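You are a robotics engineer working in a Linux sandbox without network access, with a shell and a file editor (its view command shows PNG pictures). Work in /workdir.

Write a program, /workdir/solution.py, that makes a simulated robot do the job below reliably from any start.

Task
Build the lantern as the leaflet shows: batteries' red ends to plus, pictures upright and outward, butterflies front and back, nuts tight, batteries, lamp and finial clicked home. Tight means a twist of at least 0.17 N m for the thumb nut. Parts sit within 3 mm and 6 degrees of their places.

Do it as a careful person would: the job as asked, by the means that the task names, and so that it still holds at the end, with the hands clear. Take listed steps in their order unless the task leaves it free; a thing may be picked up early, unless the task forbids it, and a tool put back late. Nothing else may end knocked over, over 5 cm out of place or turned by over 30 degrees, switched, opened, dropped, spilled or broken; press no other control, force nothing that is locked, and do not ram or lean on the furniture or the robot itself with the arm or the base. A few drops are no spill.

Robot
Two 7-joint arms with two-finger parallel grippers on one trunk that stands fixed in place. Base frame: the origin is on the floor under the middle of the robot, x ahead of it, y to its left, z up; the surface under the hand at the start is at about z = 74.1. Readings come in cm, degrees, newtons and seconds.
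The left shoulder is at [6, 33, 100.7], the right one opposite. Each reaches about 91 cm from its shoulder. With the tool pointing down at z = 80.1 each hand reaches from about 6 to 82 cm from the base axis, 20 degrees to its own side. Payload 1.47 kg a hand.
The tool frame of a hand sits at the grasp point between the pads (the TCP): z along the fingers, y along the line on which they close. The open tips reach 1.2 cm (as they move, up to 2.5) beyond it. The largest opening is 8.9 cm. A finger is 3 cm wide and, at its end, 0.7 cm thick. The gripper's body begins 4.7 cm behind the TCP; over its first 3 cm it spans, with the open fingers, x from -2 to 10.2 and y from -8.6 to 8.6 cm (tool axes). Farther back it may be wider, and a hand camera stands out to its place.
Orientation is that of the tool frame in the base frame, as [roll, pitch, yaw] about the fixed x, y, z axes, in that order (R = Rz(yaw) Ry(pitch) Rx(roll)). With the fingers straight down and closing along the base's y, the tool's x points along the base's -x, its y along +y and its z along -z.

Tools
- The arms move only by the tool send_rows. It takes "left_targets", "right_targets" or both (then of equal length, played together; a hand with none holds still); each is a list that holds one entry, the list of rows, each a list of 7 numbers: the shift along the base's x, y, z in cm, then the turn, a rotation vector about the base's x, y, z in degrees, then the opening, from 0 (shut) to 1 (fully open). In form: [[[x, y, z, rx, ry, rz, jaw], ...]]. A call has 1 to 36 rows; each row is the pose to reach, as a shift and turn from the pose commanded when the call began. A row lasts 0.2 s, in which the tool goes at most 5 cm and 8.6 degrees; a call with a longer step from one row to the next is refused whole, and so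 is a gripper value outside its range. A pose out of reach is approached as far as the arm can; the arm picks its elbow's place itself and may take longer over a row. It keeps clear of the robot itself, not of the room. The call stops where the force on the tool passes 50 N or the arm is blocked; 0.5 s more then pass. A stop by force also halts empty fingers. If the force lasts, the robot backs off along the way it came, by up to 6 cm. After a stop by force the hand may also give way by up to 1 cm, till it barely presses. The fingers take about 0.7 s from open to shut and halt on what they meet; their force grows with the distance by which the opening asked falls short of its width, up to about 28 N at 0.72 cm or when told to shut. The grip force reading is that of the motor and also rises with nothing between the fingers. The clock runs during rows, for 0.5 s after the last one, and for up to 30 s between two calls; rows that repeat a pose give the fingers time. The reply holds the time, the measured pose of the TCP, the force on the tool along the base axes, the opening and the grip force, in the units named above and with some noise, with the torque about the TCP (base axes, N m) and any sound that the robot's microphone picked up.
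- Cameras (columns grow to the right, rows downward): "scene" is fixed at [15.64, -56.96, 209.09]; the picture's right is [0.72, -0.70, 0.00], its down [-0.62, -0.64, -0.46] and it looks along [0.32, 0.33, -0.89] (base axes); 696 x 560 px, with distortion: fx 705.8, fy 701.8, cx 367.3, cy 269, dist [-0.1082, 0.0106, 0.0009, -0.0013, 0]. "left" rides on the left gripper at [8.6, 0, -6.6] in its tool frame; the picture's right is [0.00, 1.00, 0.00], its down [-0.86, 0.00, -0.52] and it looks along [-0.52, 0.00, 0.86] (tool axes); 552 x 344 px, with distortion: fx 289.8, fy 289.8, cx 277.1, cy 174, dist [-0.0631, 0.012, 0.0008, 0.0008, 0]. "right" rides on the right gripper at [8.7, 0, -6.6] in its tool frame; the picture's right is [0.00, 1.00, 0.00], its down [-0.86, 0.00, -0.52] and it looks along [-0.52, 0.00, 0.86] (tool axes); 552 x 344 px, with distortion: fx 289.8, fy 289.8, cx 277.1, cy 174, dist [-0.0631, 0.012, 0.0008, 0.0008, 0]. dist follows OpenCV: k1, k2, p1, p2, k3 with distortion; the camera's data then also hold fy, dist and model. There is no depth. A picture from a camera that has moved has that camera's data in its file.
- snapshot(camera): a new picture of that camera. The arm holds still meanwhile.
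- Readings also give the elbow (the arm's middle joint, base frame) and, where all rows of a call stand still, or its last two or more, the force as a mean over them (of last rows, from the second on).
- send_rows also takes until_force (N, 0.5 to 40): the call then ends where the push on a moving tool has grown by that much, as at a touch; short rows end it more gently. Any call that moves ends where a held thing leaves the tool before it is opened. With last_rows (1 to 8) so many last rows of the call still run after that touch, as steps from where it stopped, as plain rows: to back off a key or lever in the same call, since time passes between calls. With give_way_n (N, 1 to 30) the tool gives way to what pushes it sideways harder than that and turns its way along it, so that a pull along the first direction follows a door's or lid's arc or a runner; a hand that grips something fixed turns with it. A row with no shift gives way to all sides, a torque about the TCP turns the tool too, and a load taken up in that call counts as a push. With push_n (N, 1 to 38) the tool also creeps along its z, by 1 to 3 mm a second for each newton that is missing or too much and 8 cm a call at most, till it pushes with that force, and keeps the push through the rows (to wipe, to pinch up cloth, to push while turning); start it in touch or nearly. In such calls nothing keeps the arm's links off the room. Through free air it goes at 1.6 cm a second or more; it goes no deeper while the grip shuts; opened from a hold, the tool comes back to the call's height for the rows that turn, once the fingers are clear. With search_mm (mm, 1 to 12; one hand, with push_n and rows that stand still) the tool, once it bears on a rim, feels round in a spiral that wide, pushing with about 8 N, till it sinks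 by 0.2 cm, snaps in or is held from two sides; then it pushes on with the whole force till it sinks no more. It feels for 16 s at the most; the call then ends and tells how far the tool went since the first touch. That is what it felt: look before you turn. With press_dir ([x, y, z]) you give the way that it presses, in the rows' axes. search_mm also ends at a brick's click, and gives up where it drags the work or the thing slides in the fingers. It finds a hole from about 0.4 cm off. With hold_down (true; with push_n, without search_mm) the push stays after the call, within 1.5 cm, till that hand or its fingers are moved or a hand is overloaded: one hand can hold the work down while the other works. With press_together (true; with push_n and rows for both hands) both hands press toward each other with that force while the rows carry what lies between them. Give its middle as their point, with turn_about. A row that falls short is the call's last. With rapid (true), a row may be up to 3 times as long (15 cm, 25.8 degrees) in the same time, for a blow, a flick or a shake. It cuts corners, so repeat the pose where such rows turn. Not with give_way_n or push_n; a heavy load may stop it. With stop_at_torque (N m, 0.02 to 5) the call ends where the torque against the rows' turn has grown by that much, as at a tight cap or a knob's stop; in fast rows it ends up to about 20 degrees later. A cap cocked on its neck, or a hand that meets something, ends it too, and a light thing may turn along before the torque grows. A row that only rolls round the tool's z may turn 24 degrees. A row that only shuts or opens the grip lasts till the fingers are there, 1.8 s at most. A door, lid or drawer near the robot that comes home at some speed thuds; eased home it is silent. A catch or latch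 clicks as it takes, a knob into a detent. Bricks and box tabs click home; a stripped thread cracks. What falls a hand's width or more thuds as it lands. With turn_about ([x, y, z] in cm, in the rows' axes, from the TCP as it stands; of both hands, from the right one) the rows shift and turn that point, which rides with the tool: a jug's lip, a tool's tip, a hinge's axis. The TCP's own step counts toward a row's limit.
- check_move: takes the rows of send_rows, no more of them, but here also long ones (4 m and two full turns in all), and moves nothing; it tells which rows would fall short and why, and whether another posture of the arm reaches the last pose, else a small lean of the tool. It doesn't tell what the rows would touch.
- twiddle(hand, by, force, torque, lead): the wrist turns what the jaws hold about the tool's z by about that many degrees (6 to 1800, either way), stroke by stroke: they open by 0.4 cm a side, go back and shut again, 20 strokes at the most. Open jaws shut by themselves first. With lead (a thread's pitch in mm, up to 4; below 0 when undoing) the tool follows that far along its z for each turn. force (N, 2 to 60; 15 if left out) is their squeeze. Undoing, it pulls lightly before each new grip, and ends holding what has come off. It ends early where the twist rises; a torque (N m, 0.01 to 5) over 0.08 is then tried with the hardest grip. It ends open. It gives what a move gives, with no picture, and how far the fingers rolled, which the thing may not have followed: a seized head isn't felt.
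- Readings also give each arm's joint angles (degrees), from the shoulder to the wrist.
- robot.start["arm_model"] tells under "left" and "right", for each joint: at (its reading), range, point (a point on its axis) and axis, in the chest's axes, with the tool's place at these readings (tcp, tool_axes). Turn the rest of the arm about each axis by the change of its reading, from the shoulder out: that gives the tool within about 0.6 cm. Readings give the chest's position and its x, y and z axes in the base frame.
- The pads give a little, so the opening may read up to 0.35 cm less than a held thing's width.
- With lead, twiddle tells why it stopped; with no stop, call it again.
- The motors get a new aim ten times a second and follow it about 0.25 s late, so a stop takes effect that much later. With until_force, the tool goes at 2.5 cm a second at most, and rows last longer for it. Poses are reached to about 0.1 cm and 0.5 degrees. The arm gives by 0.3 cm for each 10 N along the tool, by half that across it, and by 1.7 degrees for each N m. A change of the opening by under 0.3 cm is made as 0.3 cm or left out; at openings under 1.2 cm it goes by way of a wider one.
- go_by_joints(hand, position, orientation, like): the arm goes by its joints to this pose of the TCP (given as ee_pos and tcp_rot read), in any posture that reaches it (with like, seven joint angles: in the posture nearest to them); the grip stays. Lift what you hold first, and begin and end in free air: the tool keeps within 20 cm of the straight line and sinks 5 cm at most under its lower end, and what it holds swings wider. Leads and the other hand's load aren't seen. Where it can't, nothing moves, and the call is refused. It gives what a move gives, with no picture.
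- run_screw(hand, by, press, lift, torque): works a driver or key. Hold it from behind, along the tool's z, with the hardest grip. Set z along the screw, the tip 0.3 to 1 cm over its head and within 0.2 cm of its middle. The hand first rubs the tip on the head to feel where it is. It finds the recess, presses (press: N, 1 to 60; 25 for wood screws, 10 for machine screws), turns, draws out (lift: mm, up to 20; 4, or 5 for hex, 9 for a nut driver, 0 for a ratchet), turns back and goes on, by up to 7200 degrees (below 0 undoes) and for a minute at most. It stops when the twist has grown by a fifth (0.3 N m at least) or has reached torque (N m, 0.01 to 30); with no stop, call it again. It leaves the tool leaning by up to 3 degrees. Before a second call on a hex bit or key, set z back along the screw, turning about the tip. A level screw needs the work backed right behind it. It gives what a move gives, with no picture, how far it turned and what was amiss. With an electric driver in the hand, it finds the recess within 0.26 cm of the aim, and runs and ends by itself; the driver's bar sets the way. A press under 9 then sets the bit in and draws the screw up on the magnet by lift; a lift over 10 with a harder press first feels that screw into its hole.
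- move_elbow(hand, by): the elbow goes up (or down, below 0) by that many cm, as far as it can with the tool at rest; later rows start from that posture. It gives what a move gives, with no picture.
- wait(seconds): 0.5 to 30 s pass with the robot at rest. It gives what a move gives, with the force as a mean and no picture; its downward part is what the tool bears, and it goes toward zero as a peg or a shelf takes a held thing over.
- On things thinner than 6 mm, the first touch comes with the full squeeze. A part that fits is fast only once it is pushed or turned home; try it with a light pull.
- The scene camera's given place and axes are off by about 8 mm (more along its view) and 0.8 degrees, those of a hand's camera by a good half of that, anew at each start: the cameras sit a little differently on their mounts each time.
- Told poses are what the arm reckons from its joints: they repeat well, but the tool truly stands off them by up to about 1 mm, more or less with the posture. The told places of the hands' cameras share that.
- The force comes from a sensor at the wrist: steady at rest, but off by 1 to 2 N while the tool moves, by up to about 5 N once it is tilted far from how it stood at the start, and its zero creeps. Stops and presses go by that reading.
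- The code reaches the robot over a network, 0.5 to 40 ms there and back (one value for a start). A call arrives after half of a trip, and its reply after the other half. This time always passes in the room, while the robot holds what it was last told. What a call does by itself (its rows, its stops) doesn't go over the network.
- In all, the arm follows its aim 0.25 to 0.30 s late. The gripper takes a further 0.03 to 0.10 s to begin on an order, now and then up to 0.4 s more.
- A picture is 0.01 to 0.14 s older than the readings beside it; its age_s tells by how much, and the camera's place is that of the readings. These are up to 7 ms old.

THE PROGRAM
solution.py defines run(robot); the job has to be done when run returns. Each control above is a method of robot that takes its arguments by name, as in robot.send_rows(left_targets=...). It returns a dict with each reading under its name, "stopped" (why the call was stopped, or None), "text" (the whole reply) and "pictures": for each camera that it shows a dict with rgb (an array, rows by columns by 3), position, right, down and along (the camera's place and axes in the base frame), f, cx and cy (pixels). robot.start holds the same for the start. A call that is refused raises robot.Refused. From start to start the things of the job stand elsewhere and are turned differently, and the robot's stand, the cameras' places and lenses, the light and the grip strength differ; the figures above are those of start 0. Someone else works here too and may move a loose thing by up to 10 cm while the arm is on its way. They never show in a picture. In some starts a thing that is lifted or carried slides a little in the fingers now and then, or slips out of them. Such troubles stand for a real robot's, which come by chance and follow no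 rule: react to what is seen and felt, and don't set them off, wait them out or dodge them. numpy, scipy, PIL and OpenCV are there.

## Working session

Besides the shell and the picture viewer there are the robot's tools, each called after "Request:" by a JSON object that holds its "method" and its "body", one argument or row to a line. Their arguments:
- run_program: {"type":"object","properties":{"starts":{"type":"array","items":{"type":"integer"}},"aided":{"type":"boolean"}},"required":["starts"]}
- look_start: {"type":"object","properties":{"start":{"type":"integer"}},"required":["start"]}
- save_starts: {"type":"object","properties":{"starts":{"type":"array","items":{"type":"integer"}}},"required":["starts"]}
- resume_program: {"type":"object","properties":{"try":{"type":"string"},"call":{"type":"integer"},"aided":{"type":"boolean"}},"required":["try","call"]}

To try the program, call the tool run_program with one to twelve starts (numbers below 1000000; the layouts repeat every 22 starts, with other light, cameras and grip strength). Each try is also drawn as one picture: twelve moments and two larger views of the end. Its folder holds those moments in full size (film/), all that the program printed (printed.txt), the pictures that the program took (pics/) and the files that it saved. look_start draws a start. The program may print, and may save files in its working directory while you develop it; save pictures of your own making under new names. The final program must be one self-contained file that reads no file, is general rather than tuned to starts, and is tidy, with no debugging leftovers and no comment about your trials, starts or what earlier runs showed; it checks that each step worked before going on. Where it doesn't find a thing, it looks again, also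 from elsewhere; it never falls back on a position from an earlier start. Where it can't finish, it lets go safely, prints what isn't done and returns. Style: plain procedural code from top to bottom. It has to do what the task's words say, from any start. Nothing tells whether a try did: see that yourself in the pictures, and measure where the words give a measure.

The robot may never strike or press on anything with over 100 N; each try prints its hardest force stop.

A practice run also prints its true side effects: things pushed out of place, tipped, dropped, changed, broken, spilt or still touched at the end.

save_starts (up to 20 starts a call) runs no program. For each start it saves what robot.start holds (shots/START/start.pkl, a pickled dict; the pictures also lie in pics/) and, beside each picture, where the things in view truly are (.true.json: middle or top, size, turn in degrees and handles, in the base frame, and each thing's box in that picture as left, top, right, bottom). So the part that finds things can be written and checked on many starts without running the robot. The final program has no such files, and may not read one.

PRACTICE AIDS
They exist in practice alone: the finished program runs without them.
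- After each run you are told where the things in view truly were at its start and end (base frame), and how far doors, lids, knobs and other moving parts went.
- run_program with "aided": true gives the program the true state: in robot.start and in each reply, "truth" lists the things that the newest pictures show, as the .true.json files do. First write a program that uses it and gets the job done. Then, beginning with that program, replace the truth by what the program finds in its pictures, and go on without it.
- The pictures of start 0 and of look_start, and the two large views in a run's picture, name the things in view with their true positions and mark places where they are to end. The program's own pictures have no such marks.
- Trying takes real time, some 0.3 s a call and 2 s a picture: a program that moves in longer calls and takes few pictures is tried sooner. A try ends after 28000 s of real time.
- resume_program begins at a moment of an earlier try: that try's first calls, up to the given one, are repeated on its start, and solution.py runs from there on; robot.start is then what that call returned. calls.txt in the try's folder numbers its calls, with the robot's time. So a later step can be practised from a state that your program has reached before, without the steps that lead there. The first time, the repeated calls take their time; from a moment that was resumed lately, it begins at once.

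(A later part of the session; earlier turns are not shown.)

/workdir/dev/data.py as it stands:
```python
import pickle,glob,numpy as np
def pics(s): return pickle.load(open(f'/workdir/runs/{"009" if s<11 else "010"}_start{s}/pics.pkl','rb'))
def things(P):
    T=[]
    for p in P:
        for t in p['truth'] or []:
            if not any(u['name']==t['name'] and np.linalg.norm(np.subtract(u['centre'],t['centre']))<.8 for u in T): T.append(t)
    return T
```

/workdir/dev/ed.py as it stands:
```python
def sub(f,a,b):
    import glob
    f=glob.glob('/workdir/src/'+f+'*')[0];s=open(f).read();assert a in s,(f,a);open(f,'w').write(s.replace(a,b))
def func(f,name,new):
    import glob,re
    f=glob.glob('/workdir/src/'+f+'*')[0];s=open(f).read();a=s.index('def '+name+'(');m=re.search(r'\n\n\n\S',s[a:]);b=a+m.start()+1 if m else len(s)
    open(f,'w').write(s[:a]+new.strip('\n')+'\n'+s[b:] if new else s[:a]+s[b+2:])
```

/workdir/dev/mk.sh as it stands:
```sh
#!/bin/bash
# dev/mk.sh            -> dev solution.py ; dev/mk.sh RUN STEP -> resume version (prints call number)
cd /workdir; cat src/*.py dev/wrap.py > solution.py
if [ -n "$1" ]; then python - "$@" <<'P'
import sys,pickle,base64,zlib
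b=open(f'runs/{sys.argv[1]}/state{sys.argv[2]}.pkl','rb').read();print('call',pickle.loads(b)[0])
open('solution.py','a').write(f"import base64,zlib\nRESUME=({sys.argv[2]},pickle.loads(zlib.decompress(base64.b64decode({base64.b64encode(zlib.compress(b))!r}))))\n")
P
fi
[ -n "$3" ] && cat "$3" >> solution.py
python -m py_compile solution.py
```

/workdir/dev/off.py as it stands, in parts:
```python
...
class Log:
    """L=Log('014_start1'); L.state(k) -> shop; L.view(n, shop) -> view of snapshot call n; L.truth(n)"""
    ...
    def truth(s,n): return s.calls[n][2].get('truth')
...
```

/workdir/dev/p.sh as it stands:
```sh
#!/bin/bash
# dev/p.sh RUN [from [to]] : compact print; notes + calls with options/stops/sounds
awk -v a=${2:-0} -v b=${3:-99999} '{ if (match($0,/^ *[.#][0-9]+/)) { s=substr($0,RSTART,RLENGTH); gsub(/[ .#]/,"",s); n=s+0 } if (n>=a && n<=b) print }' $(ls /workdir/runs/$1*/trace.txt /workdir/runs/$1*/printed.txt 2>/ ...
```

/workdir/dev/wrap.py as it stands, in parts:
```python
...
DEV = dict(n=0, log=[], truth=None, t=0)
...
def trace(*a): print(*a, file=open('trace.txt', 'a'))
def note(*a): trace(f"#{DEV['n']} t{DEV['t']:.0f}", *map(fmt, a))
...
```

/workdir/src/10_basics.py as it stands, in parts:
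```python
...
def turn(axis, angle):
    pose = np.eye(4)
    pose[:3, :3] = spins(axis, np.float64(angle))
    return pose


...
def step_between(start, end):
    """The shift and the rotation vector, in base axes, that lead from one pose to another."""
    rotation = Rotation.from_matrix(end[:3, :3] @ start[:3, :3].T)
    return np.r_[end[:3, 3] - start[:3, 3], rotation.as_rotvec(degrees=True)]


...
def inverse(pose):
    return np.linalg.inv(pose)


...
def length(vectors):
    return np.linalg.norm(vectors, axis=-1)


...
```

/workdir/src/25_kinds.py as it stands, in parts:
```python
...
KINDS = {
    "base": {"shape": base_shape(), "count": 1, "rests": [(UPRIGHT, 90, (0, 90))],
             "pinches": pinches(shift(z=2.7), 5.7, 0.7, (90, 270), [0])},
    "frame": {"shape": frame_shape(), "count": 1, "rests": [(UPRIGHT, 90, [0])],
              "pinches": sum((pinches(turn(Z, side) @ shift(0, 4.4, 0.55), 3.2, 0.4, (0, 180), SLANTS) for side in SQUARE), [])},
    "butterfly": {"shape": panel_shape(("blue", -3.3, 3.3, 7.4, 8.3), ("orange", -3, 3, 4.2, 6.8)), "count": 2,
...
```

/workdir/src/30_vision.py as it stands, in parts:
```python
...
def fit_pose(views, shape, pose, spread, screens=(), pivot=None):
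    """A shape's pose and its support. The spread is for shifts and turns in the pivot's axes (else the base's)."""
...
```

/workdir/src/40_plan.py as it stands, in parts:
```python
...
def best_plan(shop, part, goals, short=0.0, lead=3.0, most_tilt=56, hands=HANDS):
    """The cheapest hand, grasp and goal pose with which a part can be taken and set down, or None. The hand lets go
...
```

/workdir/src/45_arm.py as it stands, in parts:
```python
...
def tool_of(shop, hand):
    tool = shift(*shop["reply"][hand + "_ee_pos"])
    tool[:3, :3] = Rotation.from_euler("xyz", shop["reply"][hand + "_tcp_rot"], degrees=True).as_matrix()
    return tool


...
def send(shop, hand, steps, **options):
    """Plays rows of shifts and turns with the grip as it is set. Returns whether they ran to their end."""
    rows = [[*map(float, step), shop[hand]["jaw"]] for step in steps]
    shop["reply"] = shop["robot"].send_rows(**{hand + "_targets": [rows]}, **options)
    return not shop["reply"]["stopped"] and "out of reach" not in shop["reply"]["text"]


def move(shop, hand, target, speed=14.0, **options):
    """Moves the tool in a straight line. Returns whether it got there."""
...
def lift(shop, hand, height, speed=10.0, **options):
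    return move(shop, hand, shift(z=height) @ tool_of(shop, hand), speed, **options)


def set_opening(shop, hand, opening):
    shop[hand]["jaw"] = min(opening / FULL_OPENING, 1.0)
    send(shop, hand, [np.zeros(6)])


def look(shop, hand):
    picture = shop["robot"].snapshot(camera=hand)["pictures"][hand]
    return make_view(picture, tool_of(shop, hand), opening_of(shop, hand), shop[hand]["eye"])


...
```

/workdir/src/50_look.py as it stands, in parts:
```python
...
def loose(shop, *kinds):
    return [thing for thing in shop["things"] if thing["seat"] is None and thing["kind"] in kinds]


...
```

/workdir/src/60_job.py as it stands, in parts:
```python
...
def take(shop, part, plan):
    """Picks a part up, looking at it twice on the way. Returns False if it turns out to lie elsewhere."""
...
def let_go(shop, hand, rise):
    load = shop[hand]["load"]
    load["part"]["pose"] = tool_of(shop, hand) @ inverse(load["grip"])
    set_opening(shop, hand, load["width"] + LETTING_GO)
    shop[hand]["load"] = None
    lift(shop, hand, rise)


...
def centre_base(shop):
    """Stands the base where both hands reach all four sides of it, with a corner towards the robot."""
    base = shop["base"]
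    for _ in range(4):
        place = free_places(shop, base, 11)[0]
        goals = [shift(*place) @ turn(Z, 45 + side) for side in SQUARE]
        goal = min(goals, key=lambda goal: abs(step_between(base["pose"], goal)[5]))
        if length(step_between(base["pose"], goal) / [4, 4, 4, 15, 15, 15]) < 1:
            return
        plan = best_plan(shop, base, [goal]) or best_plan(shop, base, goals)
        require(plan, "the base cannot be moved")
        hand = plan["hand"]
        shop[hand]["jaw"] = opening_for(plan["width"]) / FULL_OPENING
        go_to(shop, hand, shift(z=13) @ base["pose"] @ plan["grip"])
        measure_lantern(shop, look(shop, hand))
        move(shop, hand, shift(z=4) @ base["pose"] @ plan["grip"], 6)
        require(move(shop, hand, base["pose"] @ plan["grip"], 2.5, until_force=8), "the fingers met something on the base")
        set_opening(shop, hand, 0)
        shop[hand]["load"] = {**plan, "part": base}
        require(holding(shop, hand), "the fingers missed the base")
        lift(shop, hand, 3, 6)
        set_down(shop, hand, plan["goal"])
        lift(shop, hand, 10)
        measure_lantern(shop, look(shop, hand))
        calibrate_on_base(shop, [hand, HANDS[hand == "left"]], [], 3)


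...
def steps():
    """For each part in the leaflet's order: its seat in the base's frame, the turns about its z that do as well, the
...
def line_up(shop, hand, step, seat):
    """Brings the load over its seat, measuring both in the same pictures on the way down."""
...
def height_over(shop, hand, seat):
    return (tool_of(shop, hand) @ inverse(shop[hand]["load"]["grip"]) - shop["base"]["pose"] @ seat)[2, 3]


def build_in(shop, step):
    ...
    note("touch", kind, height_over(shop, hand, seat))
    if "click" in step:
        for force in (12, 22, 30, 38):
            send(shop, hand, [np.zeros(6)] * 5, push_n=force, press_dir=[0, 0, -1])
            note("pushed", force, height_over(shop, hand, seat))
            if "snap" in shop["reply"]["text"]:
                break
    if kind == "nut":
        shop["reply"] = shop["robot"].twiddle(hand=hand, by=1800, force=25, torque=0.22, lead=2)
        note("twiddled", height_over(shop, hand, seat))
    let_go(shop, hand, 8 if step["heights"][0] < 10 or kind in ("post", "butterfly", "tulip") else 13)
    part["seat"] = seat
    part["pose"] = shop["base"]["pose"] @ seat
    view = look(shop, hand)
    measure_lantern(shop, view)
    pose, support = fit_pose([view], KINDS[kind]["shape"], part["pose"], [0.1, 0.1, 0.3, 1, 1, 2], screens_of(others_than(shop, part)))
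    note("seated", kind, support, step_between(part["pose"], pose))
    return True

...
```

Request:
{"method": "resume_program", "body": {
  "try": "014_start1",
  "call": 253,
  "aided": true
}}

```text
start 1: the program ran to its end; ended at 910 s after 217 calls; force stops 0; side effects: none; picture: runs/015_start1/film.png
truly, at the start (base frame, cm): lantern base middle [51.6, -2.2, 80.9], turned 155.0 degrees; amber shade middle [64.3, 4.5, 77.1], turned 171.0 degrees; grooved post middle [49.6, 10.3, 79.1], turned -86.0 degrees; grooved post middle [53.5, 29.6, 79.1], turned -78.0 degrees; grooved post middle [48.7, 23.6, 79.1], turned -64.0 degrees; grooved post middle [57.9, 32.7, 79.1], turned -42.0 degrees; butterfly panel middle [72.6, 14.6, 79.5], turned -62.0 degrees; tulip panel middle [67.7, 24.0, 79.5], turned -62.0 degrees; butterfly panel middle [73.6, 27.1, 79.5], turned -62.0 degrees; tulip panel middle [78.5, 17.7, 79.5], turned -62.0 degrees; top frame middle [81.8, -16.3, 75.0], turned -85.0 degrees; lantern roof middle [78.2, -37.1, 77.0], turned -120.0 degrees; battery middle [42.0, 26.3, 75.2], turned 115.0 degrees; battery middle [49.5, 16.0, 75.2], turned -73.0 degrees; lamp unit middle [54.8, -23.4, 76.9], turned 0.0 degrees; thumb nut middle [67.8, -14.5, 75.2], turned -157.0 degrees
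truly, at the end (base frame, cm): lantern base middle [40.2, 0.1, 80.9], turned 135.0 degrees; amber shade middle [40.3, 0.0, 81.2], turned 16.0 degrees; grooved post middle [46.8, 0.1, 80.5], turned 136.0 degrees; grooved post middle [33.8, 0.0, 80.5], turned -45.0 degrees; grooved post middle [40.2, 6.6, 80.5], turned 135.0 degrees; grooved post middle [40.3, -6.4, 80.5], turned -135.0 degrees; butterfly panel middle [43.5, 3.4, 80.7], turned 135.0 degrees; tulip panel middle [36.9, 3.4, 80.7], turned -134.0 degrees; butterfly panel middle [37.0, -3.2, 80.7], turned -44.0 degrees; tulip panel middle [43.6, -3.2, 80.7], turned 45.0 degrees; top frame middle [40.3, 0.1, 85.6], turned -45.0 degrees; lantern roof middle [40.4, 0.1, 88.0], turned 115.0 degrees; lamp unit middle [40.2, 0.1, 78.7], turned -45.0 degrees; thumb nut middle [40.2, 6.6, 87.2], turned -8.0 degrees; thumb nut middle [33.7, 0.0, 87.2], turned 91.0 degrees; thumb nut middle [46.7, 0.1, 87.1], turned -98.0 degrees
```

```bash
cd /workdir && W=420 dev/p.sh 015 253 | grep -v -E "lantern|carrier"
```

```text
#253 t0 === STEP 9.0 tulip cpu 0.41
#253 t0 plan tulip left 5.39 1.26 7.8
#258 t385 near tulip 0.7 0.68 [-0.01 0 -0.03 0 0 -0.23]
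#265 t394 load tulip 0.83 [-0.03 0 0.13 -0.04 0.43 -0.15]
#267 t395 load tulip 0.77 [-0.01 0 0.01 0.12 0.13 0.08]
#269 t399 touch tulip 3.98
#272 t402 seated tulip 0.99 [-0.03 0.03 0.05 0.23 0.12 0.28]
#272 t402 === STEP 10.0 butterfly cpu 0.98
#272 t402 plan butterfly left 6.28 1.37 7.8
#277 t408 near butterfly 0.77 0.74 [0.03 0.02 -0.02 0 0.0 -0.03]
#281 t414 REFUSED go_by_joints it found no way there; nothing moved
#285 t420 load butterfly 0.8 [-0.03 0.01 0.13 -0.17 0.26 0.01]
#287 t421 load butterfly 0.8 [-0.04 -0.02 -0.01 -0.01 -0.02 -0.12]
#289 t425 touch butterfly 4.04
#292 t428 seated butterfly 0.97 [0.02 0.02 -0.03 0.07 -0.05 0.19]
#292 t428 === STEP 11.0 tulip cpu 1.58
#292 t428 plan tulip left 8.77 19.44 7.8
#297 t435 near tulip 0.47 0.48 [-0.02 -0.02 -0.01 0 0 0.15]
#304 t447 load tulip 0.66 [0 0.02 -0.28 0.21 -2.91 0.06]
#306 t449 load tulip 0.69 [0.04 -0.03 -0.03 0.26 -0.14 0.23]
#308 t454 touch tulip 4.03
#311 t456 seated tulip 0.57 [0.02 -0.02 0.1 -1.1 -1.23 -0.25]
#311 t456 === STEP 12.0 frame cpu 2.3
#311 t456 plan frame right 8.19 20.29 3.2
#317 t466 near frame 0.79 0.82 [-0.03 -0.03 -0.02 0 0 0.01]
   .322 go_b r  [59.87 -1.43 94.86] F [-0.1 -2.1 -0.9] T [0.18 0.01 0.02] o 0 heard: thud stopped (right hand): the held thing left the tool
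#322 t474 TROUBLE the hand was stopped on its way across
#327 t481 plan frame right 2.59 0.1 3.2
#332 t488 near frame 0.87 0.87 [0.05 0.02 0.02 0 0 -0.06]
#339 t497 load frame 0.8 [-0.03 -0.06 0.08 0.15 -0.11 0.01]
   .342 send r {'until_force': 5} [43.44 -2.99 87.78] F [-0.8 0.3 0.8] T [-0.15 -0.07 0] o 3.12 STOP
#342 t503 touch frame -0.01
#345 t505 seated frame 0.69 [0 0.0 -0.03 0.14 0.43 0.02]
#345 t505 === STEP 13.0 nut cpu 4.31
#345 t505 plan nut right 3.99 0.06 2.24
#350 t512 near nut 0.75 0.72 [-0.01 -0.1 0.01 0 0 0.0]
#355 t520 load nut 0.67 [0 -0.02 -0.1 0.01 -0.23 0]
#357 t521 load nut 0.66 [0.05 0.01 -0.06 0.02 0.18 0]
   .359 send r {'until_force': 6} [46.68 0.25 89.74] F [-1.0 0.7 0] T [-0.07 -0.05 0] o 2.29 STOP
#359 t524 touch nut 0.94
   .360 twid r {'by': 1800, 'force': 25, 'torque': 0.22, 'lead': 2} [46.78 0.11 89.58] F [-0.6 0.8 0.5] T [-0.11 -0.08 -0.01] o 3.43 fingers rolled: 970.0 strokes: 6
#360 t584 twiddled 0.78
#363 t587 seated nut 0.68 [-0.02 0.02 0.24 0.14 -0.12 0]
#363 t587 === STEP 14.0 nut cpu 6.67
#363 t587 plan nut right 3.97 0.18 2.24
#368 t593 near nut 0.7 0.77 [-0.02 0.03 0 0.0 0 0]
#374 t603 load nut 0.74 [-0.06 -0.02 -0.01 0.02 -0.12 0]
#376 t605 load nut 0.74 [0.04 0.01 0 0.0 -0.11 -0.02]
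   .378 send r {'until_force': 6} [40.2 6.57 89.83] F [-0.8 -0.3 -0.1] T [-0.05 -0.12 0] o 2.29 STOP
#378 t607 touch nut 0.92
   .379 twid r {'by': 1800, 'force': 25, 'torque': 0.22, 'lead': 2} [40.26 6.55 89.85] F [-1.0 0.1 0.8] T [-0.01 -0.12 -0.01] o 3.43 fingers rolled: 1150.0 strokes: 7
#379 t670 twiddled 0.94
#382 t673 seated nut 0.63 [-0.02 0.04 0.09 0.05 0.05 0]
#382 t673 === STEP 15.0 nut cpu 9.41
#382 t673 plan nut right 4.35 0.29 2.24
#387 t679 near nut 0.66 0.7 [0.03 0 -0.01 0 0 0]
#393 t687 load nut 0.89 [-0.04 -0.02 -0.06 -0.01 0.2 0]
#395 t689 load nut 0.86 [-0.04 0 0.02 0 -0.07 0]
   .397 send r {'until_force': 6} [33.84 0.06 89.89] F [-0.9 0.4 0.2] T [-0.06 -0.1 -0.01] o 2.24 STOP
#397 t692 touch nut 0.99
   .398 twid r {'by': 1800, 'force': 25, 'torque': 0.22, 'lead': 2} [33.84 0.03 89.84] F [-0.3 0.8 0.6] T [-0.11 -0.02 0.01] o 3.43 fingers rolled: 990.0 strokes: 7
#398 t753 twiddled 0.94
#401 t756 seated nut 0.65 [0 0.01 0.11 0.08 -0.05 0]
#401 t756 === STEP 16.0 nut cpu 11.66
#401 t756 plan nut right 4.17 0.17 2.24
#406 t762 near nut 0.67 0.74 [0.04 0.08 0 0 0 0.0]
#411 t768 load nut 0.78 [-0.02 -0.02 -0.08 0.01 -0.48 0]
#413 t770 load nut 0.79 [0.03 -0.03 -0.01 -0.01 0.25 0.01]
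   .416 send r {'until_force': 5} [40.32 -6.46 89.88] F [-0.8 0 1.2] T [-0.03 0.01 0] o 2.24 STOP
#416 t773 touch nut 0.69
   .417 twid r {'by': 1800, 'force': 25, 'torque': 0.22, 'lead': 2} [40.34 -6.47 89.62] F [-0.7 0.5 1.0] T [-0.06 -0.07 -0.01] o 3.43 fingers rolled: 980.0 strokes: 6
#417 t835 twiddled 0.43
#420 t837 seated nut 0.74 [-0.01 0.06 0.08 -0.04 0.1 0]
#420 t837 === STEP 17.0 roof cpu 14.21
#420 t837 plan roof right 3.76 9.6 2.98
#425 t845 near roof 0.6 0.63 [0 -0.01 0.02 0 0 0.04]
   .428 send r  [77.86 -37.45 82.68] F [-0.8 0.1 0.7] T [-0.01 -0.08 -0.01] o 0 stopped in row 3 (right hand): the held thing left the tool
#428 t849 TROUBLE the roof slipped out
#431 t857 plan roof right 3.79 9.94 2.98
#436 t862 near roof 0.63 0.55 [0.06 -0.06 0.06 0 0 -0.01]
#442 t872 load roof 0.46 [0.12 -0.04 -0.04 0.08 0.34 -0.37]
   .445 send r {'until_force': 5} [40.62 0.11 90.69] F [-1.1 0.2 1.8] T [-0.03 -0.14 0.02] o 2.99 STOP
#445 t878 touch roof -0.07
#448 t880 seated roof 0.71 [0.04 0.03 0.07 0 -0.03 0]
#448 t880 === STEP 18.0 finial cpu 17.79
#448 t880 plan finial right 2.76 0.34 2.3
#453 t888 near finial 0.74 0.63 [-0.01 -0.01 0 0 0 0]
#458 t896 load finial 0.55 [-0.14 0 -0.06 0.04 -0.81 0.01]
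#460 t898 load finial 0.59 [0.06 -0.03 -0.02 0.03 0.34 0.11]
   .463 send r {'until_force': 5} [40.38 -0.08 93.4] F [-1.1 0.5 1.4] T [-0.06 -0.14 0] o 2.37 STOP
#463 t902 touch finial -0.08
   .464 send r {'push_n': 12, 'press_dir': [0, 0, -1]} [40.45 -0.02 93.39] F [-2.9 -1.0 11.8] T [-0.15 0.02 -0.01] o 2.37
#464 t904 pushed 12.0 -0.09
   .465 send r {'push_n': 22, 'press_dir': [0, 0, -1]} [40.45 0.01 93.37] F [-3.7 -3.2 19.6] T [-0.13 0.01 0] o 2.37
#465 t905 pushed 22.0 -0.11
   .466 send r {'push_n': 30, 'press_dir': [0, 0, -1]} [40.51 0.05 93.13] F [-7.1 -6.4 28.9] T [-0.24 0.05 0.04] o 2.37 heard: snap
#466 t907 pushed 30.0 -0.35
#469 t910 seated finial 0.63 [0.11 0.03 0.04 0.33 0.51 -0.03]
#469 t910 END cpu 20.44
```

View /workdir/runs/015_start1/film.png

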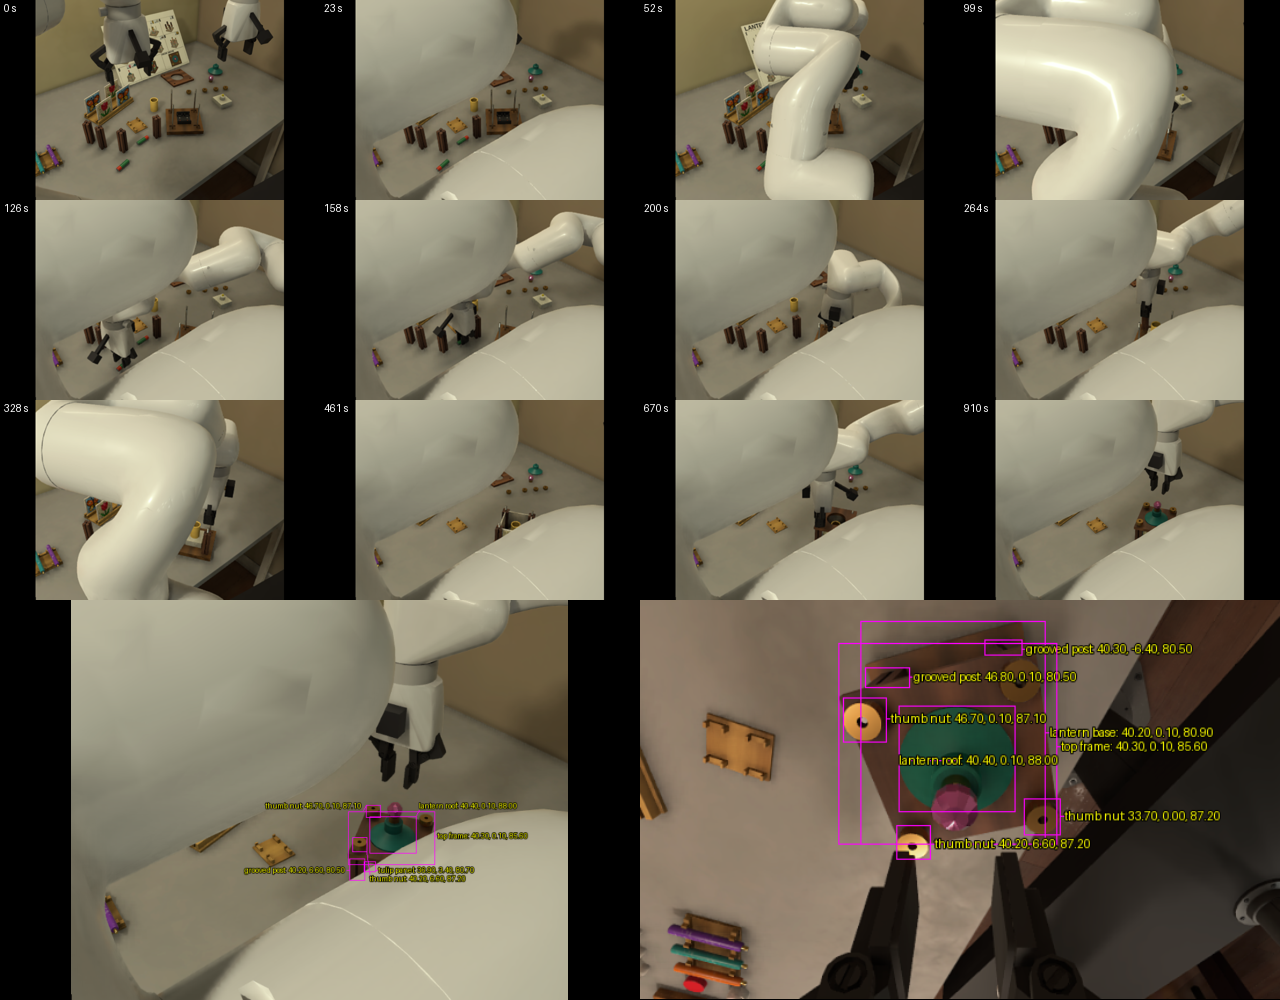

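```bash
cd /workdir
cat > /tmp/a.py <<'E'
exec(open('/workdir/dev/off.py').read())
L=Log('015')
print(L.calls[360][2]['text'])
print({k:v for k,v in L.calls[360][2].items() if k not in('text','truth','pictures') and not k.startswith(('left','right'))})
for n in (357,363,469):
  print([t for t in L.truth(n) if 'nut' in str(t) or 'frame' in str(t) or 'finial' in str(t)])
E
python /tmp/a.py
cat > /tmp/x.py <<'E'
def nut_truth(shop, hand):
    look(shop, hand)
    p = tool_of(shop, hand)[:2, 3]
    for t in DEV['truth'] if isinstance(DEV['truth'], list) else sum(DEV['truth'].values(), []):
        if 'nut' in str(t) and length(np.array(t['middle'][:2]) - p) < 2: trace('TRUTH', t)
def resumed(shop, k):
    for i, step in enumerate(steps()[13:15]):
        part = min(loose(shop, 'nut'), key=lambda thing: length(thing["pose"][:2, 3]))
        goals = [shop["base"]["pose"] @ step["seat"] @ turn(Z, angle) for angle in step["turns"]]
        plan = best_plan(shop, part, goals, 0, 6, 3)
        hand, seat = plan["hand"], inverse(shop["base"]["pose"]) @ plan["goal"]
        take(shop, part, plan); line_up(shop, hand, step, seat)
        lift(shop, hand, 1.4 - height_over(shop, hand, seat), 2, until_force=6)
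        lift(shop, hand, -1.4, 0.6, until_force=4)
        note('touch', height_over(shop, hand, seat)); nut_truth(shop, hand)
        for j in range(7):
            shop["reply"] = shop["robot"].twiddle(hand=hand, by=[360, 1800][i], force=25, torque=0.25, lead=[1.5, 2][i])
            note("twiddled", height_over(shop, hand, seat), shop['reply'][hand + '_joint angles']); nut_truth(shop, hand)
            if shop['reply']['stopped']: break
        let_go(shop, hand, 8); nut_truth(shop, hand)
        part['seat'] = seat; part["pose"] = shop["base"]["pose"] @ seat
E
dev/mk.sh 015_start1 13 /tmp/x.py; head -5 runs/015_start1/calls.txt; wc -l runs/015_start1/calls.txt
```

```text
time_s: 584.1
left_ee_pos: [36.04, 39.98, 106.03]
left_tcp_rot: [179.7, 0.2, -120.0]
left_force: [0.0, 0.3, -0.1]
left_mean force: [0.04, 0.08, -0.05]
left_wrist_torque: [-0.06, 0.01, 0.0]
left_opening: 8.32
left_grip_force: 0.1
left_joint angles: [-9.8, -33.5, -2.3, 131.8, -1.6, 81.7, -131.4]
left_elbow: [-5.6, 31.21, 128.01]
right_ee_pos: [46.78, 0.11, 89.58]
right_tcp_rot: [179.5, 0.7, -115.6]
right_force: [-0.6, 0.8, 0.5]
right_mean force: [-0.81, 0.71, 0.69]
right_wrist_torque: [-0.11, -0.08, -0.01]
right_opening: 3.43
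right_grip_force: 0.1
right_joint angles: [40.3, 14.3, -1.6, 111.2, 1.5, 54.0, 153.5]
right_elbow: [15.51, -25.1, 127.81]
chest position: [-0.01, 0.0, 100.72]
chest axes: [[1.0, 0.0, 0.0], [0.0, 1.0, 0.0], [0.0, 0.0, 1.0]]
fingers rolled: 970.0
strokes: 6
{'stopped': None, 'time_s': 584.1, 'chest position': [-0.01, 0.0, 100.72], 'chest axes': [[1.0, 0.0, 0.0], [0.0, 1.0, 0.0], [0.0, 0.0, 1.0]], 'fingers rolled': 970.0, 'strokes': 6}
[{'name': 'top frame', 'centre': [40.2, 0.2, 85.6], 'size': [12.0, 12.0, 1.0], 'yaw': -45.0, 'tilt': 0, 'foot_top_z': [85.1, 86.1]}, {'name': 'thumb nut', 'centre': [67.8, -14.5, 75.2], 'size': [2.3, 2.3, 1.4], 'yaw': -157.0, 'tilt': 0, 'foot_top_z': [74.5, 75.9]}]
[{'name': 'top frame', 'centre': [40.2, 0.1, 85.6], 'size': [12.0, 12.0, 1.0], 'yaw': -45.0, 'tilt': 0, 'foot_top_z': [85.1, 86.1]}, {'name': 'thumb nut', 'centre': [67.8, -14.5, 75.2], 'size': [2.3, 2.3, 1.4], 'yaw': -157.0, 'tilt': 0, 'foot_top_z': [74.5, 75.9]}]
[{'name': 'top frame', 'centre': [40.3, 0.1, 85.6], 'size': [12.0, 12.0, 1.0], 'yaw': -45.0, 'tilt': 0, 'foot_top_z': [85.1, 86.1]}, {'name': 'thumb nut', 'centre': [40.2, 6.6, 87.2], 'size': [2.3, 2.3, 1.4], 'yaw': -8.0, 'tilt': 0, 'foot_top_z': [86.5, 87.9]}]
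call 345
1 1.5 s move_elbow
2 2.4 s move_elbow
3 3.1 s send_rows
4 5.0 s go_by_joints
5 6.5 s go_by_joints
469 runs/015_start1/calls.txt
```

```bash
cd /workdir && sed -i "s/t\['middle'\]/t['centre']/; s/^    look(shop, hand)$/    shop['robot'].snapshot(camera='scene'); look(shop, hand)/; s/length(thing\[\"pose\"\]\[:2, 3\]))/length(thing[\"pose\"][:2, 3] - [67.8, -14.5]))/; s/^    for i, step in enumerate(steps()\[13:15\]):/    shop['robot'].snapshot(camera='left')\n&/" /tmp/x.py && dev/mk.sh 015_start1 13 /tmp/x.py
```

```text
call 345
```

Request:
{"method": "resume_program", "body": {
  "try": "015_start1",
  "call": 345,
  "aided": true
}}

```text
start 1: the program ran to its end; ended at 1174 s after 86 calls; force stops 0; side effects: none; picture: runs/016_start1/film.png
truly, at the start (base frame, cm): lantern base middle [51.6, -2.2, 80.9], turned 155.0 degrees; amber shade middle [64.3, 4.5, 77.1], turned 171.0 degrees; grooved post middle [49.6, 10.3, 79.1], turned -86.0 degrees; grooved post middle [53.5, 29.6, 79.1], turned -78.0 degrees; grooved post middle [48.7, 23.6, 79.1], turned -64.0 degrees; grooved post middle [57.9, 32.7, 79.1], turned -42.0 degrees; butterfly panel middle [72.6, 14.6, 79.5], turned -62.0 degrees; tulip panel middle [67.7, 24.0, 79.5], turned -62.0 degrees; butterfly panel middle [73.6, 27.1, 79.5], turned -62.0 degrees; tulip panel middle [78.5, 17.7, 79.5], turned -62.0 degrees; top frame middle [81.8, -16.3, 75.0], turned -85.0 degrees; lantern roof middle [78.2, -37.1, 77.0], turned -120.0 degrees; battery middle [42.0, 26.3, 75.2], turned 115.0 degrees; battery middle [49.5, 16.0, 75.2], turned -73.0 degrees; lamp unit middle [54.8, -23.4, 76.9], turned 0.0 degrees; thumb nut middle [67.8, -14.5, 75.2], turned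 -157.0 degrees
truly, at the end (base frame, cm): lantern base middle [40.1, 0.2, 80.9], turned 136.0 degrees; amber shade middle [40.2, 0.2, 81.2], turned 16.0 degrees; grooved post middle [46.6, 0.2, 80.5], turned 135.0 degrees; grooved post middle [33.6, 0.1, 80.5], turned -45.0 degrees; grooved post middle [40.1, 6.7, 80.5], turned 135.0 degrees; grooved post middle [40.2, -6.3, 80.5], turned -134.0 degrees; butterfly panel middle [43.3, 3.6, 80.7], turned 135.0 degrees; tulip panel middle [36.7, 3.5, 80.7], turned -134.0 degrees; butterfly panel middle [48.8, -0.2, 80.7], turned -61.0 degrees; tulip panel middle [43.5, -3.1, 80.7], turned 46.0 degrees; top frame middle [40.3, 0.7, 87.8], turned 44.0 degrees; lantern roof middle [78.2, -37.1, 77.0], turned -120.0 degrees; lamp unit middle [40.1, 0.2, 78.7], turned -45.0 degrees; thumb nut middle [47.1, 0.3, 89.0], turned -121.0 degrees; thumb nut middle [64.0, -27.0, 75.2], turned -93.0 degrees; thumb nut middle [40.2, 6.4, 89.0], turned 88.0 degrees
```

```bash
cd /workdir && W=420 dev/p.sh 016 | grep -v -E "lantern|carrier"
```

```text
#351 t511 near nut 0.72 0.75 [0 0.04 0 0.0 0 0]
#356 t517 load nut 0.75 [0 -0.02 -0.08 -0.01 0.03 0]
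#358 t519 load nut 0.72 [0.06 0 -0.02 0 0.44 0]
   .360 send r {'until_force': 6} [46.7 0.16 90.96] F [-1.4 0.2 0.2] T [-0.06 -0.14 0] o 2.29 STOP
   .361 send r {'until_force': 4} [46.72 0.17 90.96] F [-1.0 0 0.2] T [-0.03 -0.11 0] o 2.29 STOP
#361 t523 touch 2.06
TRUTH {'name': 'thumb nut', 'centre': [46.7, 0.2, 89.0], 'size': [2.3, 2.3, 1.4], 'yaw': -126.0, 'tilt': 0, 'foot_top_z': [88.3, 89.8]}
   .364 twid r {'by': 360, 'force': 25, 'torque': 0.25, 'lead': 1.5} [46.65 0.28 90.97] F [-0.7 0.4 0.3] T [-0.05 -0.09 0] o 3.43 fingers rolled: 360.0 strokes: 3
#364 t550 twiddled 2.07 [34.2 13.6 5.2 109.7 -0.7 56.6 84.7]
TRUTH {'name': 'thumb nut', 'centre': [46.8, 0.2, 89.0], 'size': [2.3, 2.3, 1.4], 'yaw': -126.0, 'tilt': 0, 'foot_top_z': [88.3, 89.7]}
   .367 twid r {'by': 360, 'force': 25, 'torque': 0.25, 'lead': 1.5} [46.75 0.31 91.05] F [-1.0 0.3 0.1] T [-0.03 -0.14 0] o 3.35 fingers rolled: 360.0 strokes: 3
#367 t577 twiddled 2.15 [32.3 13.7 7.3 109.6 -1.5 56.6 84.8]
TRUTH {'name': 'thumb nut', 'centre': [46.9, 0.2, 89.0], 'size': [2.3, 2.3, 1.4], 'yaw': -125.0, 'tilt': 0, 'foot_top_z': [88.3, 89.7]}
   .370 twid r {'by': 360, 'force': 25, 'torque': 0.25, 'lead': 1.5} [46.79 0.33 91.02] F [-0.9 0.6 1.0] T [-0.08 -0.12 0] o 3.35 fingers rolled: 360.0 strokes: 3
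#370 t605 twiddled 2.12 [31.4 13.7 8.2 109.7 -1.5 56.3 85.6]
TRUTH {'name': 'thumb nut', 'centre': [47.0, 0.1, 89.0], 'size': [2.3, 2.3, 1.4], 'yaw': -125.0, 'tilt': 0, 'foot_top_z': [88.3, 89.7]}
   .373 twid r {'by': 360, 'force': 25, 'torque': 0.25, 'lead': 1.5} [46.75 0.31 91.06] F [-0.9 0.4 0.7] T [-0.05 -0.12 0] o 3.43 fingers rolled: 360.0 strokes: 3
#373 t633 twiddled 2.16 [30.6 13.8 8.9 109.6 -1.1 56.6 85.5]
TRUTH {'name': 'thumb nut', 'centre': [46.9, 0.2, 89.0], 'size': [2.3, 2.3, 1.4], 'yaw': -122.0, 'tilt': 0, 'foot_top_z': [88.3, 89.7]}
   .376 twid r {'by': 360, 'force': 25, 'torque': 0.25, 'lead': 1.5} [46.94 0.27 91.05] F [-1.0 0.6 0.5] T [-0.1 -0.12 -0.01] o 3.43 fingers rolled: 360.0 strokes: 3
#376 t661 twiddled 2.15 [30.4 13.9 8.9 109.3 -1.2 56.6 85.6]
TRUTH {'name': 'thumb nut', 'centre': [47.0, 0.2, 89.0], 'size': [2.3, 2.3, 1.4], 'yaw': -121.0, 'tilt': 0, 'foot_top_z': [88.3, 89.7]}
   .379 twid r {'by': 360, 'force': 25, 'torque': 0.25, 'lead': 1.5} [47.02 0.29 91.03] F [-0.8 0.6 0.9] T [-0.09 -0.1 -0.01] o 3.43 fingers rolled: 360.0 strokes: 3
#379 t688 twiddled 2.13 [30.4 14.2 9.1 109.0 -1.6 56.7 85.5]
TRUTH {'name': 'thumb nut', 'centre': [47.1, 0.2, 89.0], 'size': [2.3, 2.3, 1.4], 'yaw': -120.0, 'tilt': 0, 'foot_top_z': [88.3, 89.7]}
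   .382 twid r {'by': 360, 'force': 25, 'torque': 0.25, 'lead': 1.5} [47.06 0.41 91.04] F [-0.5 0.6 0.5] T [-0.08 -0.04 0] o 3.43 fingers rolled: 360.0 strokes: 3
#382 t716 twiddled 2.14 [30.6 14.4 8.9 108.7 -1.7 57.0 85.9]
TRUTH {'name': 'thumb nut', 'centre': [47.2, 0.3, 89.0], 'size': [2.3, 2.3, 1.4], 'yaw': -120.0, 'tilt': 0, 'foot_top_z': [88.3, 89.7]}
TRUTH {'name': 'thumb nut', 'centre': [47.2, 0.3, 89.0], 'size': [2.3, 2.3, 1.4], 'yaw': -120.0, 'tilt': 0, 'foot_top_z': [88.3, 89.7]}
#393 t727 near nut 0.78 0.77 [0.04 -0.1 0.01 0 0 0]
#399 t735 load nut 0.71 [-0.01 -0.03 -0.12 0.01 -0.75 0]
#401 t736 load nut 0.77 [0.09 0.02 -0.03 0.02 0.36 0]
   .403 send r {'until_force': 6} [40.14 6.66 90.87] F [-0.8 0.5 1.0] T [-0.1 -0.09 0] o 2.29 STOP
   .404 send r {'until_force': 4} [40.15 6.68 90.87] F [-1.1 0.4 1.5] T [-0.1 -0.11 0] o 2.29 STOP
#404 t740 touch 1.91
TRUTH {'name': 'thumb nut', 'centre': [39.9, 6.9, 89.0], 'size': [2.3, 2.3, 1.4], 'yaw': -19.0, 'tilt': 0, 'foot_top_z': [88.3, 89.7]}
   .407 twid r {'by': 1800, 'force': 25, 'torque': 0.25, 'lead': 2} [40.21 6.66 90.86] F [-0.4 0.7 1.1] T [-0.09 -0.04 -0.01] o 3.43 fingers rolled: 1150.0 strokes: 7
#407 t804 twiddled 1.9 [49.5 13.0 -0.3 110.8 0 55.5 164.3]
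TRUTH {'name': 'thumb nut', 'centre': [40.3, 7.0, 89.0], 'size': [2.3, 2.3, 1.4], 'yaw': -90.0, 'tilt': 0, 'foot_top_z': [88.3, 89.7]}
   .410 twid r {'by': 1800, 'force': 25, 'torque': 0.25, 'lead': 2} [40.27 6.49 90.79] F [-0.9 0.4 0.8] T [-0.04 -0.11 -0.01] o 3.43 fingers rolled: 890.0 strokes: 6
#410 t864 twiddled 1.83 [43.8 13.0 5.4 110.9 -0.9 55.6 155.6]
TRUTH {'name': 'thumb nut', 'centre': [40.2, 6.2, 89.0], 'size': [2.3, 2.3, 1.4], 'yaw': 94.0, 'tilt': 0, 'foot_top_z': [88.3, 89.7]}
   .413 twid r {'by': 1800, 'force': 25, 'torque': 0.25, 'lead': 2} [40.35 6.65 90.9] F [-0.7 0.5 0.9] T [-0.06 -0.07 0] o 3.43 fingers rolled: 900.0 strokes: 6
#413 t923 twiddled 1.94 [42.9 13.2 6.7 110.6 -1.9 55.6 157.0]
TRUTH {'name': 'thumb nut', 'centre': [40.4, 7.2, 89.0], 'size': [2.3, 2.3, 1.4], 'yaw': -91.0, 'tilt': 0, 'foot_top_z': [88.3, 89.7]}
   .416 twid r {'by': 1800, 'force': 25, 'torque': 0.25, 'lead': 2} [40.27 6.71 90.88] F [-0.4 0.3 0.7] T [-0.01 -0.02 0] o 3.43 fingers rolled: 900.0 strokes: 6
#416 t982 twiddled 1.92 [43.2 13.8 6.6 109.5 -2.5 57.1 157.5]
TRUTH {'name': 'thumb nut', 'centre': [40.1, 6.3, 89.0], 'size': [2.3, 2.3, 1.4], 'yaw': 89.0, 'tilt': 0, 'foot_top_z': [88.3, 89.7]}
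   .419 twid r {'by': 1800, 'force': 25, 'torque': 0.25, 'lead': 2} [40.26 6.84 90.94] F [-0.8 0.5 0.9] T [-0.05 -0.09 -0.01] o 3.43 fingers rolled: 1080.0 strokes: 7
#419 t1051 twiddled 1.98 [43.7 14.1 6.1 109.0 -1.7 57.3 157.3]
TRUTH {'name': 'thumb nut', 'centre': [40.0, 6.5, 89.0], 'size': [2.3, 2.3, 1.4], 'yaw': 89.0, 'tilt': 0, 'foot_top_z': [88.3, 89.7]}
   .422 twid r {'by': 1800, 'force': 25, 'torque': 0.25, 'lead': 2} [40.4 6.69 90.9] F [-0.5 0.5 0.4] T [-0.05 -0.04 -0.01] o 3.43 fingers rolled: 900.0 strokes: 6
#422 t1112 twiddled 1.94 [43.3 13.7 6.3 109.8 -1.7 56.5 157.4]
TRUTH {'name': 'thumb nut', 'centre': [40.5, 7.2, 89.0], 'size': [2.3, 2.3, 1.4], 'yaw': -92.0, 'tilt': 0, 'foot_top_z': [88.3, 89.7]}
   .425 twid r {'by': 1800, 'force': 25, 'torque': 0.25, 'lead': 2} [40.51 6.64 90.9] F [-0.5 0.7 0.9] T [-0.09 -0.04 -0.01] o 3.43 fingers rolled: 900.0 strokes: 6
#425 t1172 twiddled 1.94 [43.5 13.7 6.0 109.7 -2.0 56.5 158.0]
TRUTH {'name': 'thumb nut', 'centre': [40.2, 6.4, 89.0], 'size': [2.3, 2.3, 1.4], 'yaw': 88.0, 'tilt': 0, 'foot_top_z': [88.3, 89.7]}
TRUTH {'name': 'thumb nut', 'centre': [40.2, 6.4, 89.0], 'size': [2.3, 2.3, 1.4], 'yaw': 88.0, 'tilt': 0, 'foot_top_z': [88.3, 89.7]}
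#431 t1174 END cpu 6.32
```

```bash
cd /workdir
python - <<'E'
exec(open('dev/ed.py').read())
sub('60','''        shop["reply"] = shop["robot"].twiddle(hand=hand, by=1800, force=25, torque=0.22, lead=2)
        note("twiddled", height_over(shop, hand, seat))
''','''        for _ in range(4):
            shop["reply"] = shop["robot"].twiddle(hand=hand, by=1800, force=25, torque=0.24, lead=1.5)
            note("twiddled", height_over(shop, hand, seat))
            view = look(shop, hand)
            pose, support = fit_pose([view], KINDS[kind]["shape"], shop["base"]["pose"] @ seat, [0.05, 0.05, 0.3, 0, 0, 0])
            note("nut", support, step_between(shop["base"]["pose"] @ seat, pose))
            if len(shop["reply"]["text"].split("chest axes")[1].split("\\n")) > 3:
                break
        move(shop, hand, tool_of(shop, hand) @ turn(Z, -40))
        set_opening(shop, hand, 0)
        before = tool_of(shop, hand)
        send(shop, hand, [[0, 0, 0, 0, 0, -0.5 * k] for k in range(1, 37)], stop_at_torque=0.2)
        note("tried", step_between(before, tool_of(shop, hand)))
''')
E
dev/mk.sh
```

```text
(no output)
```

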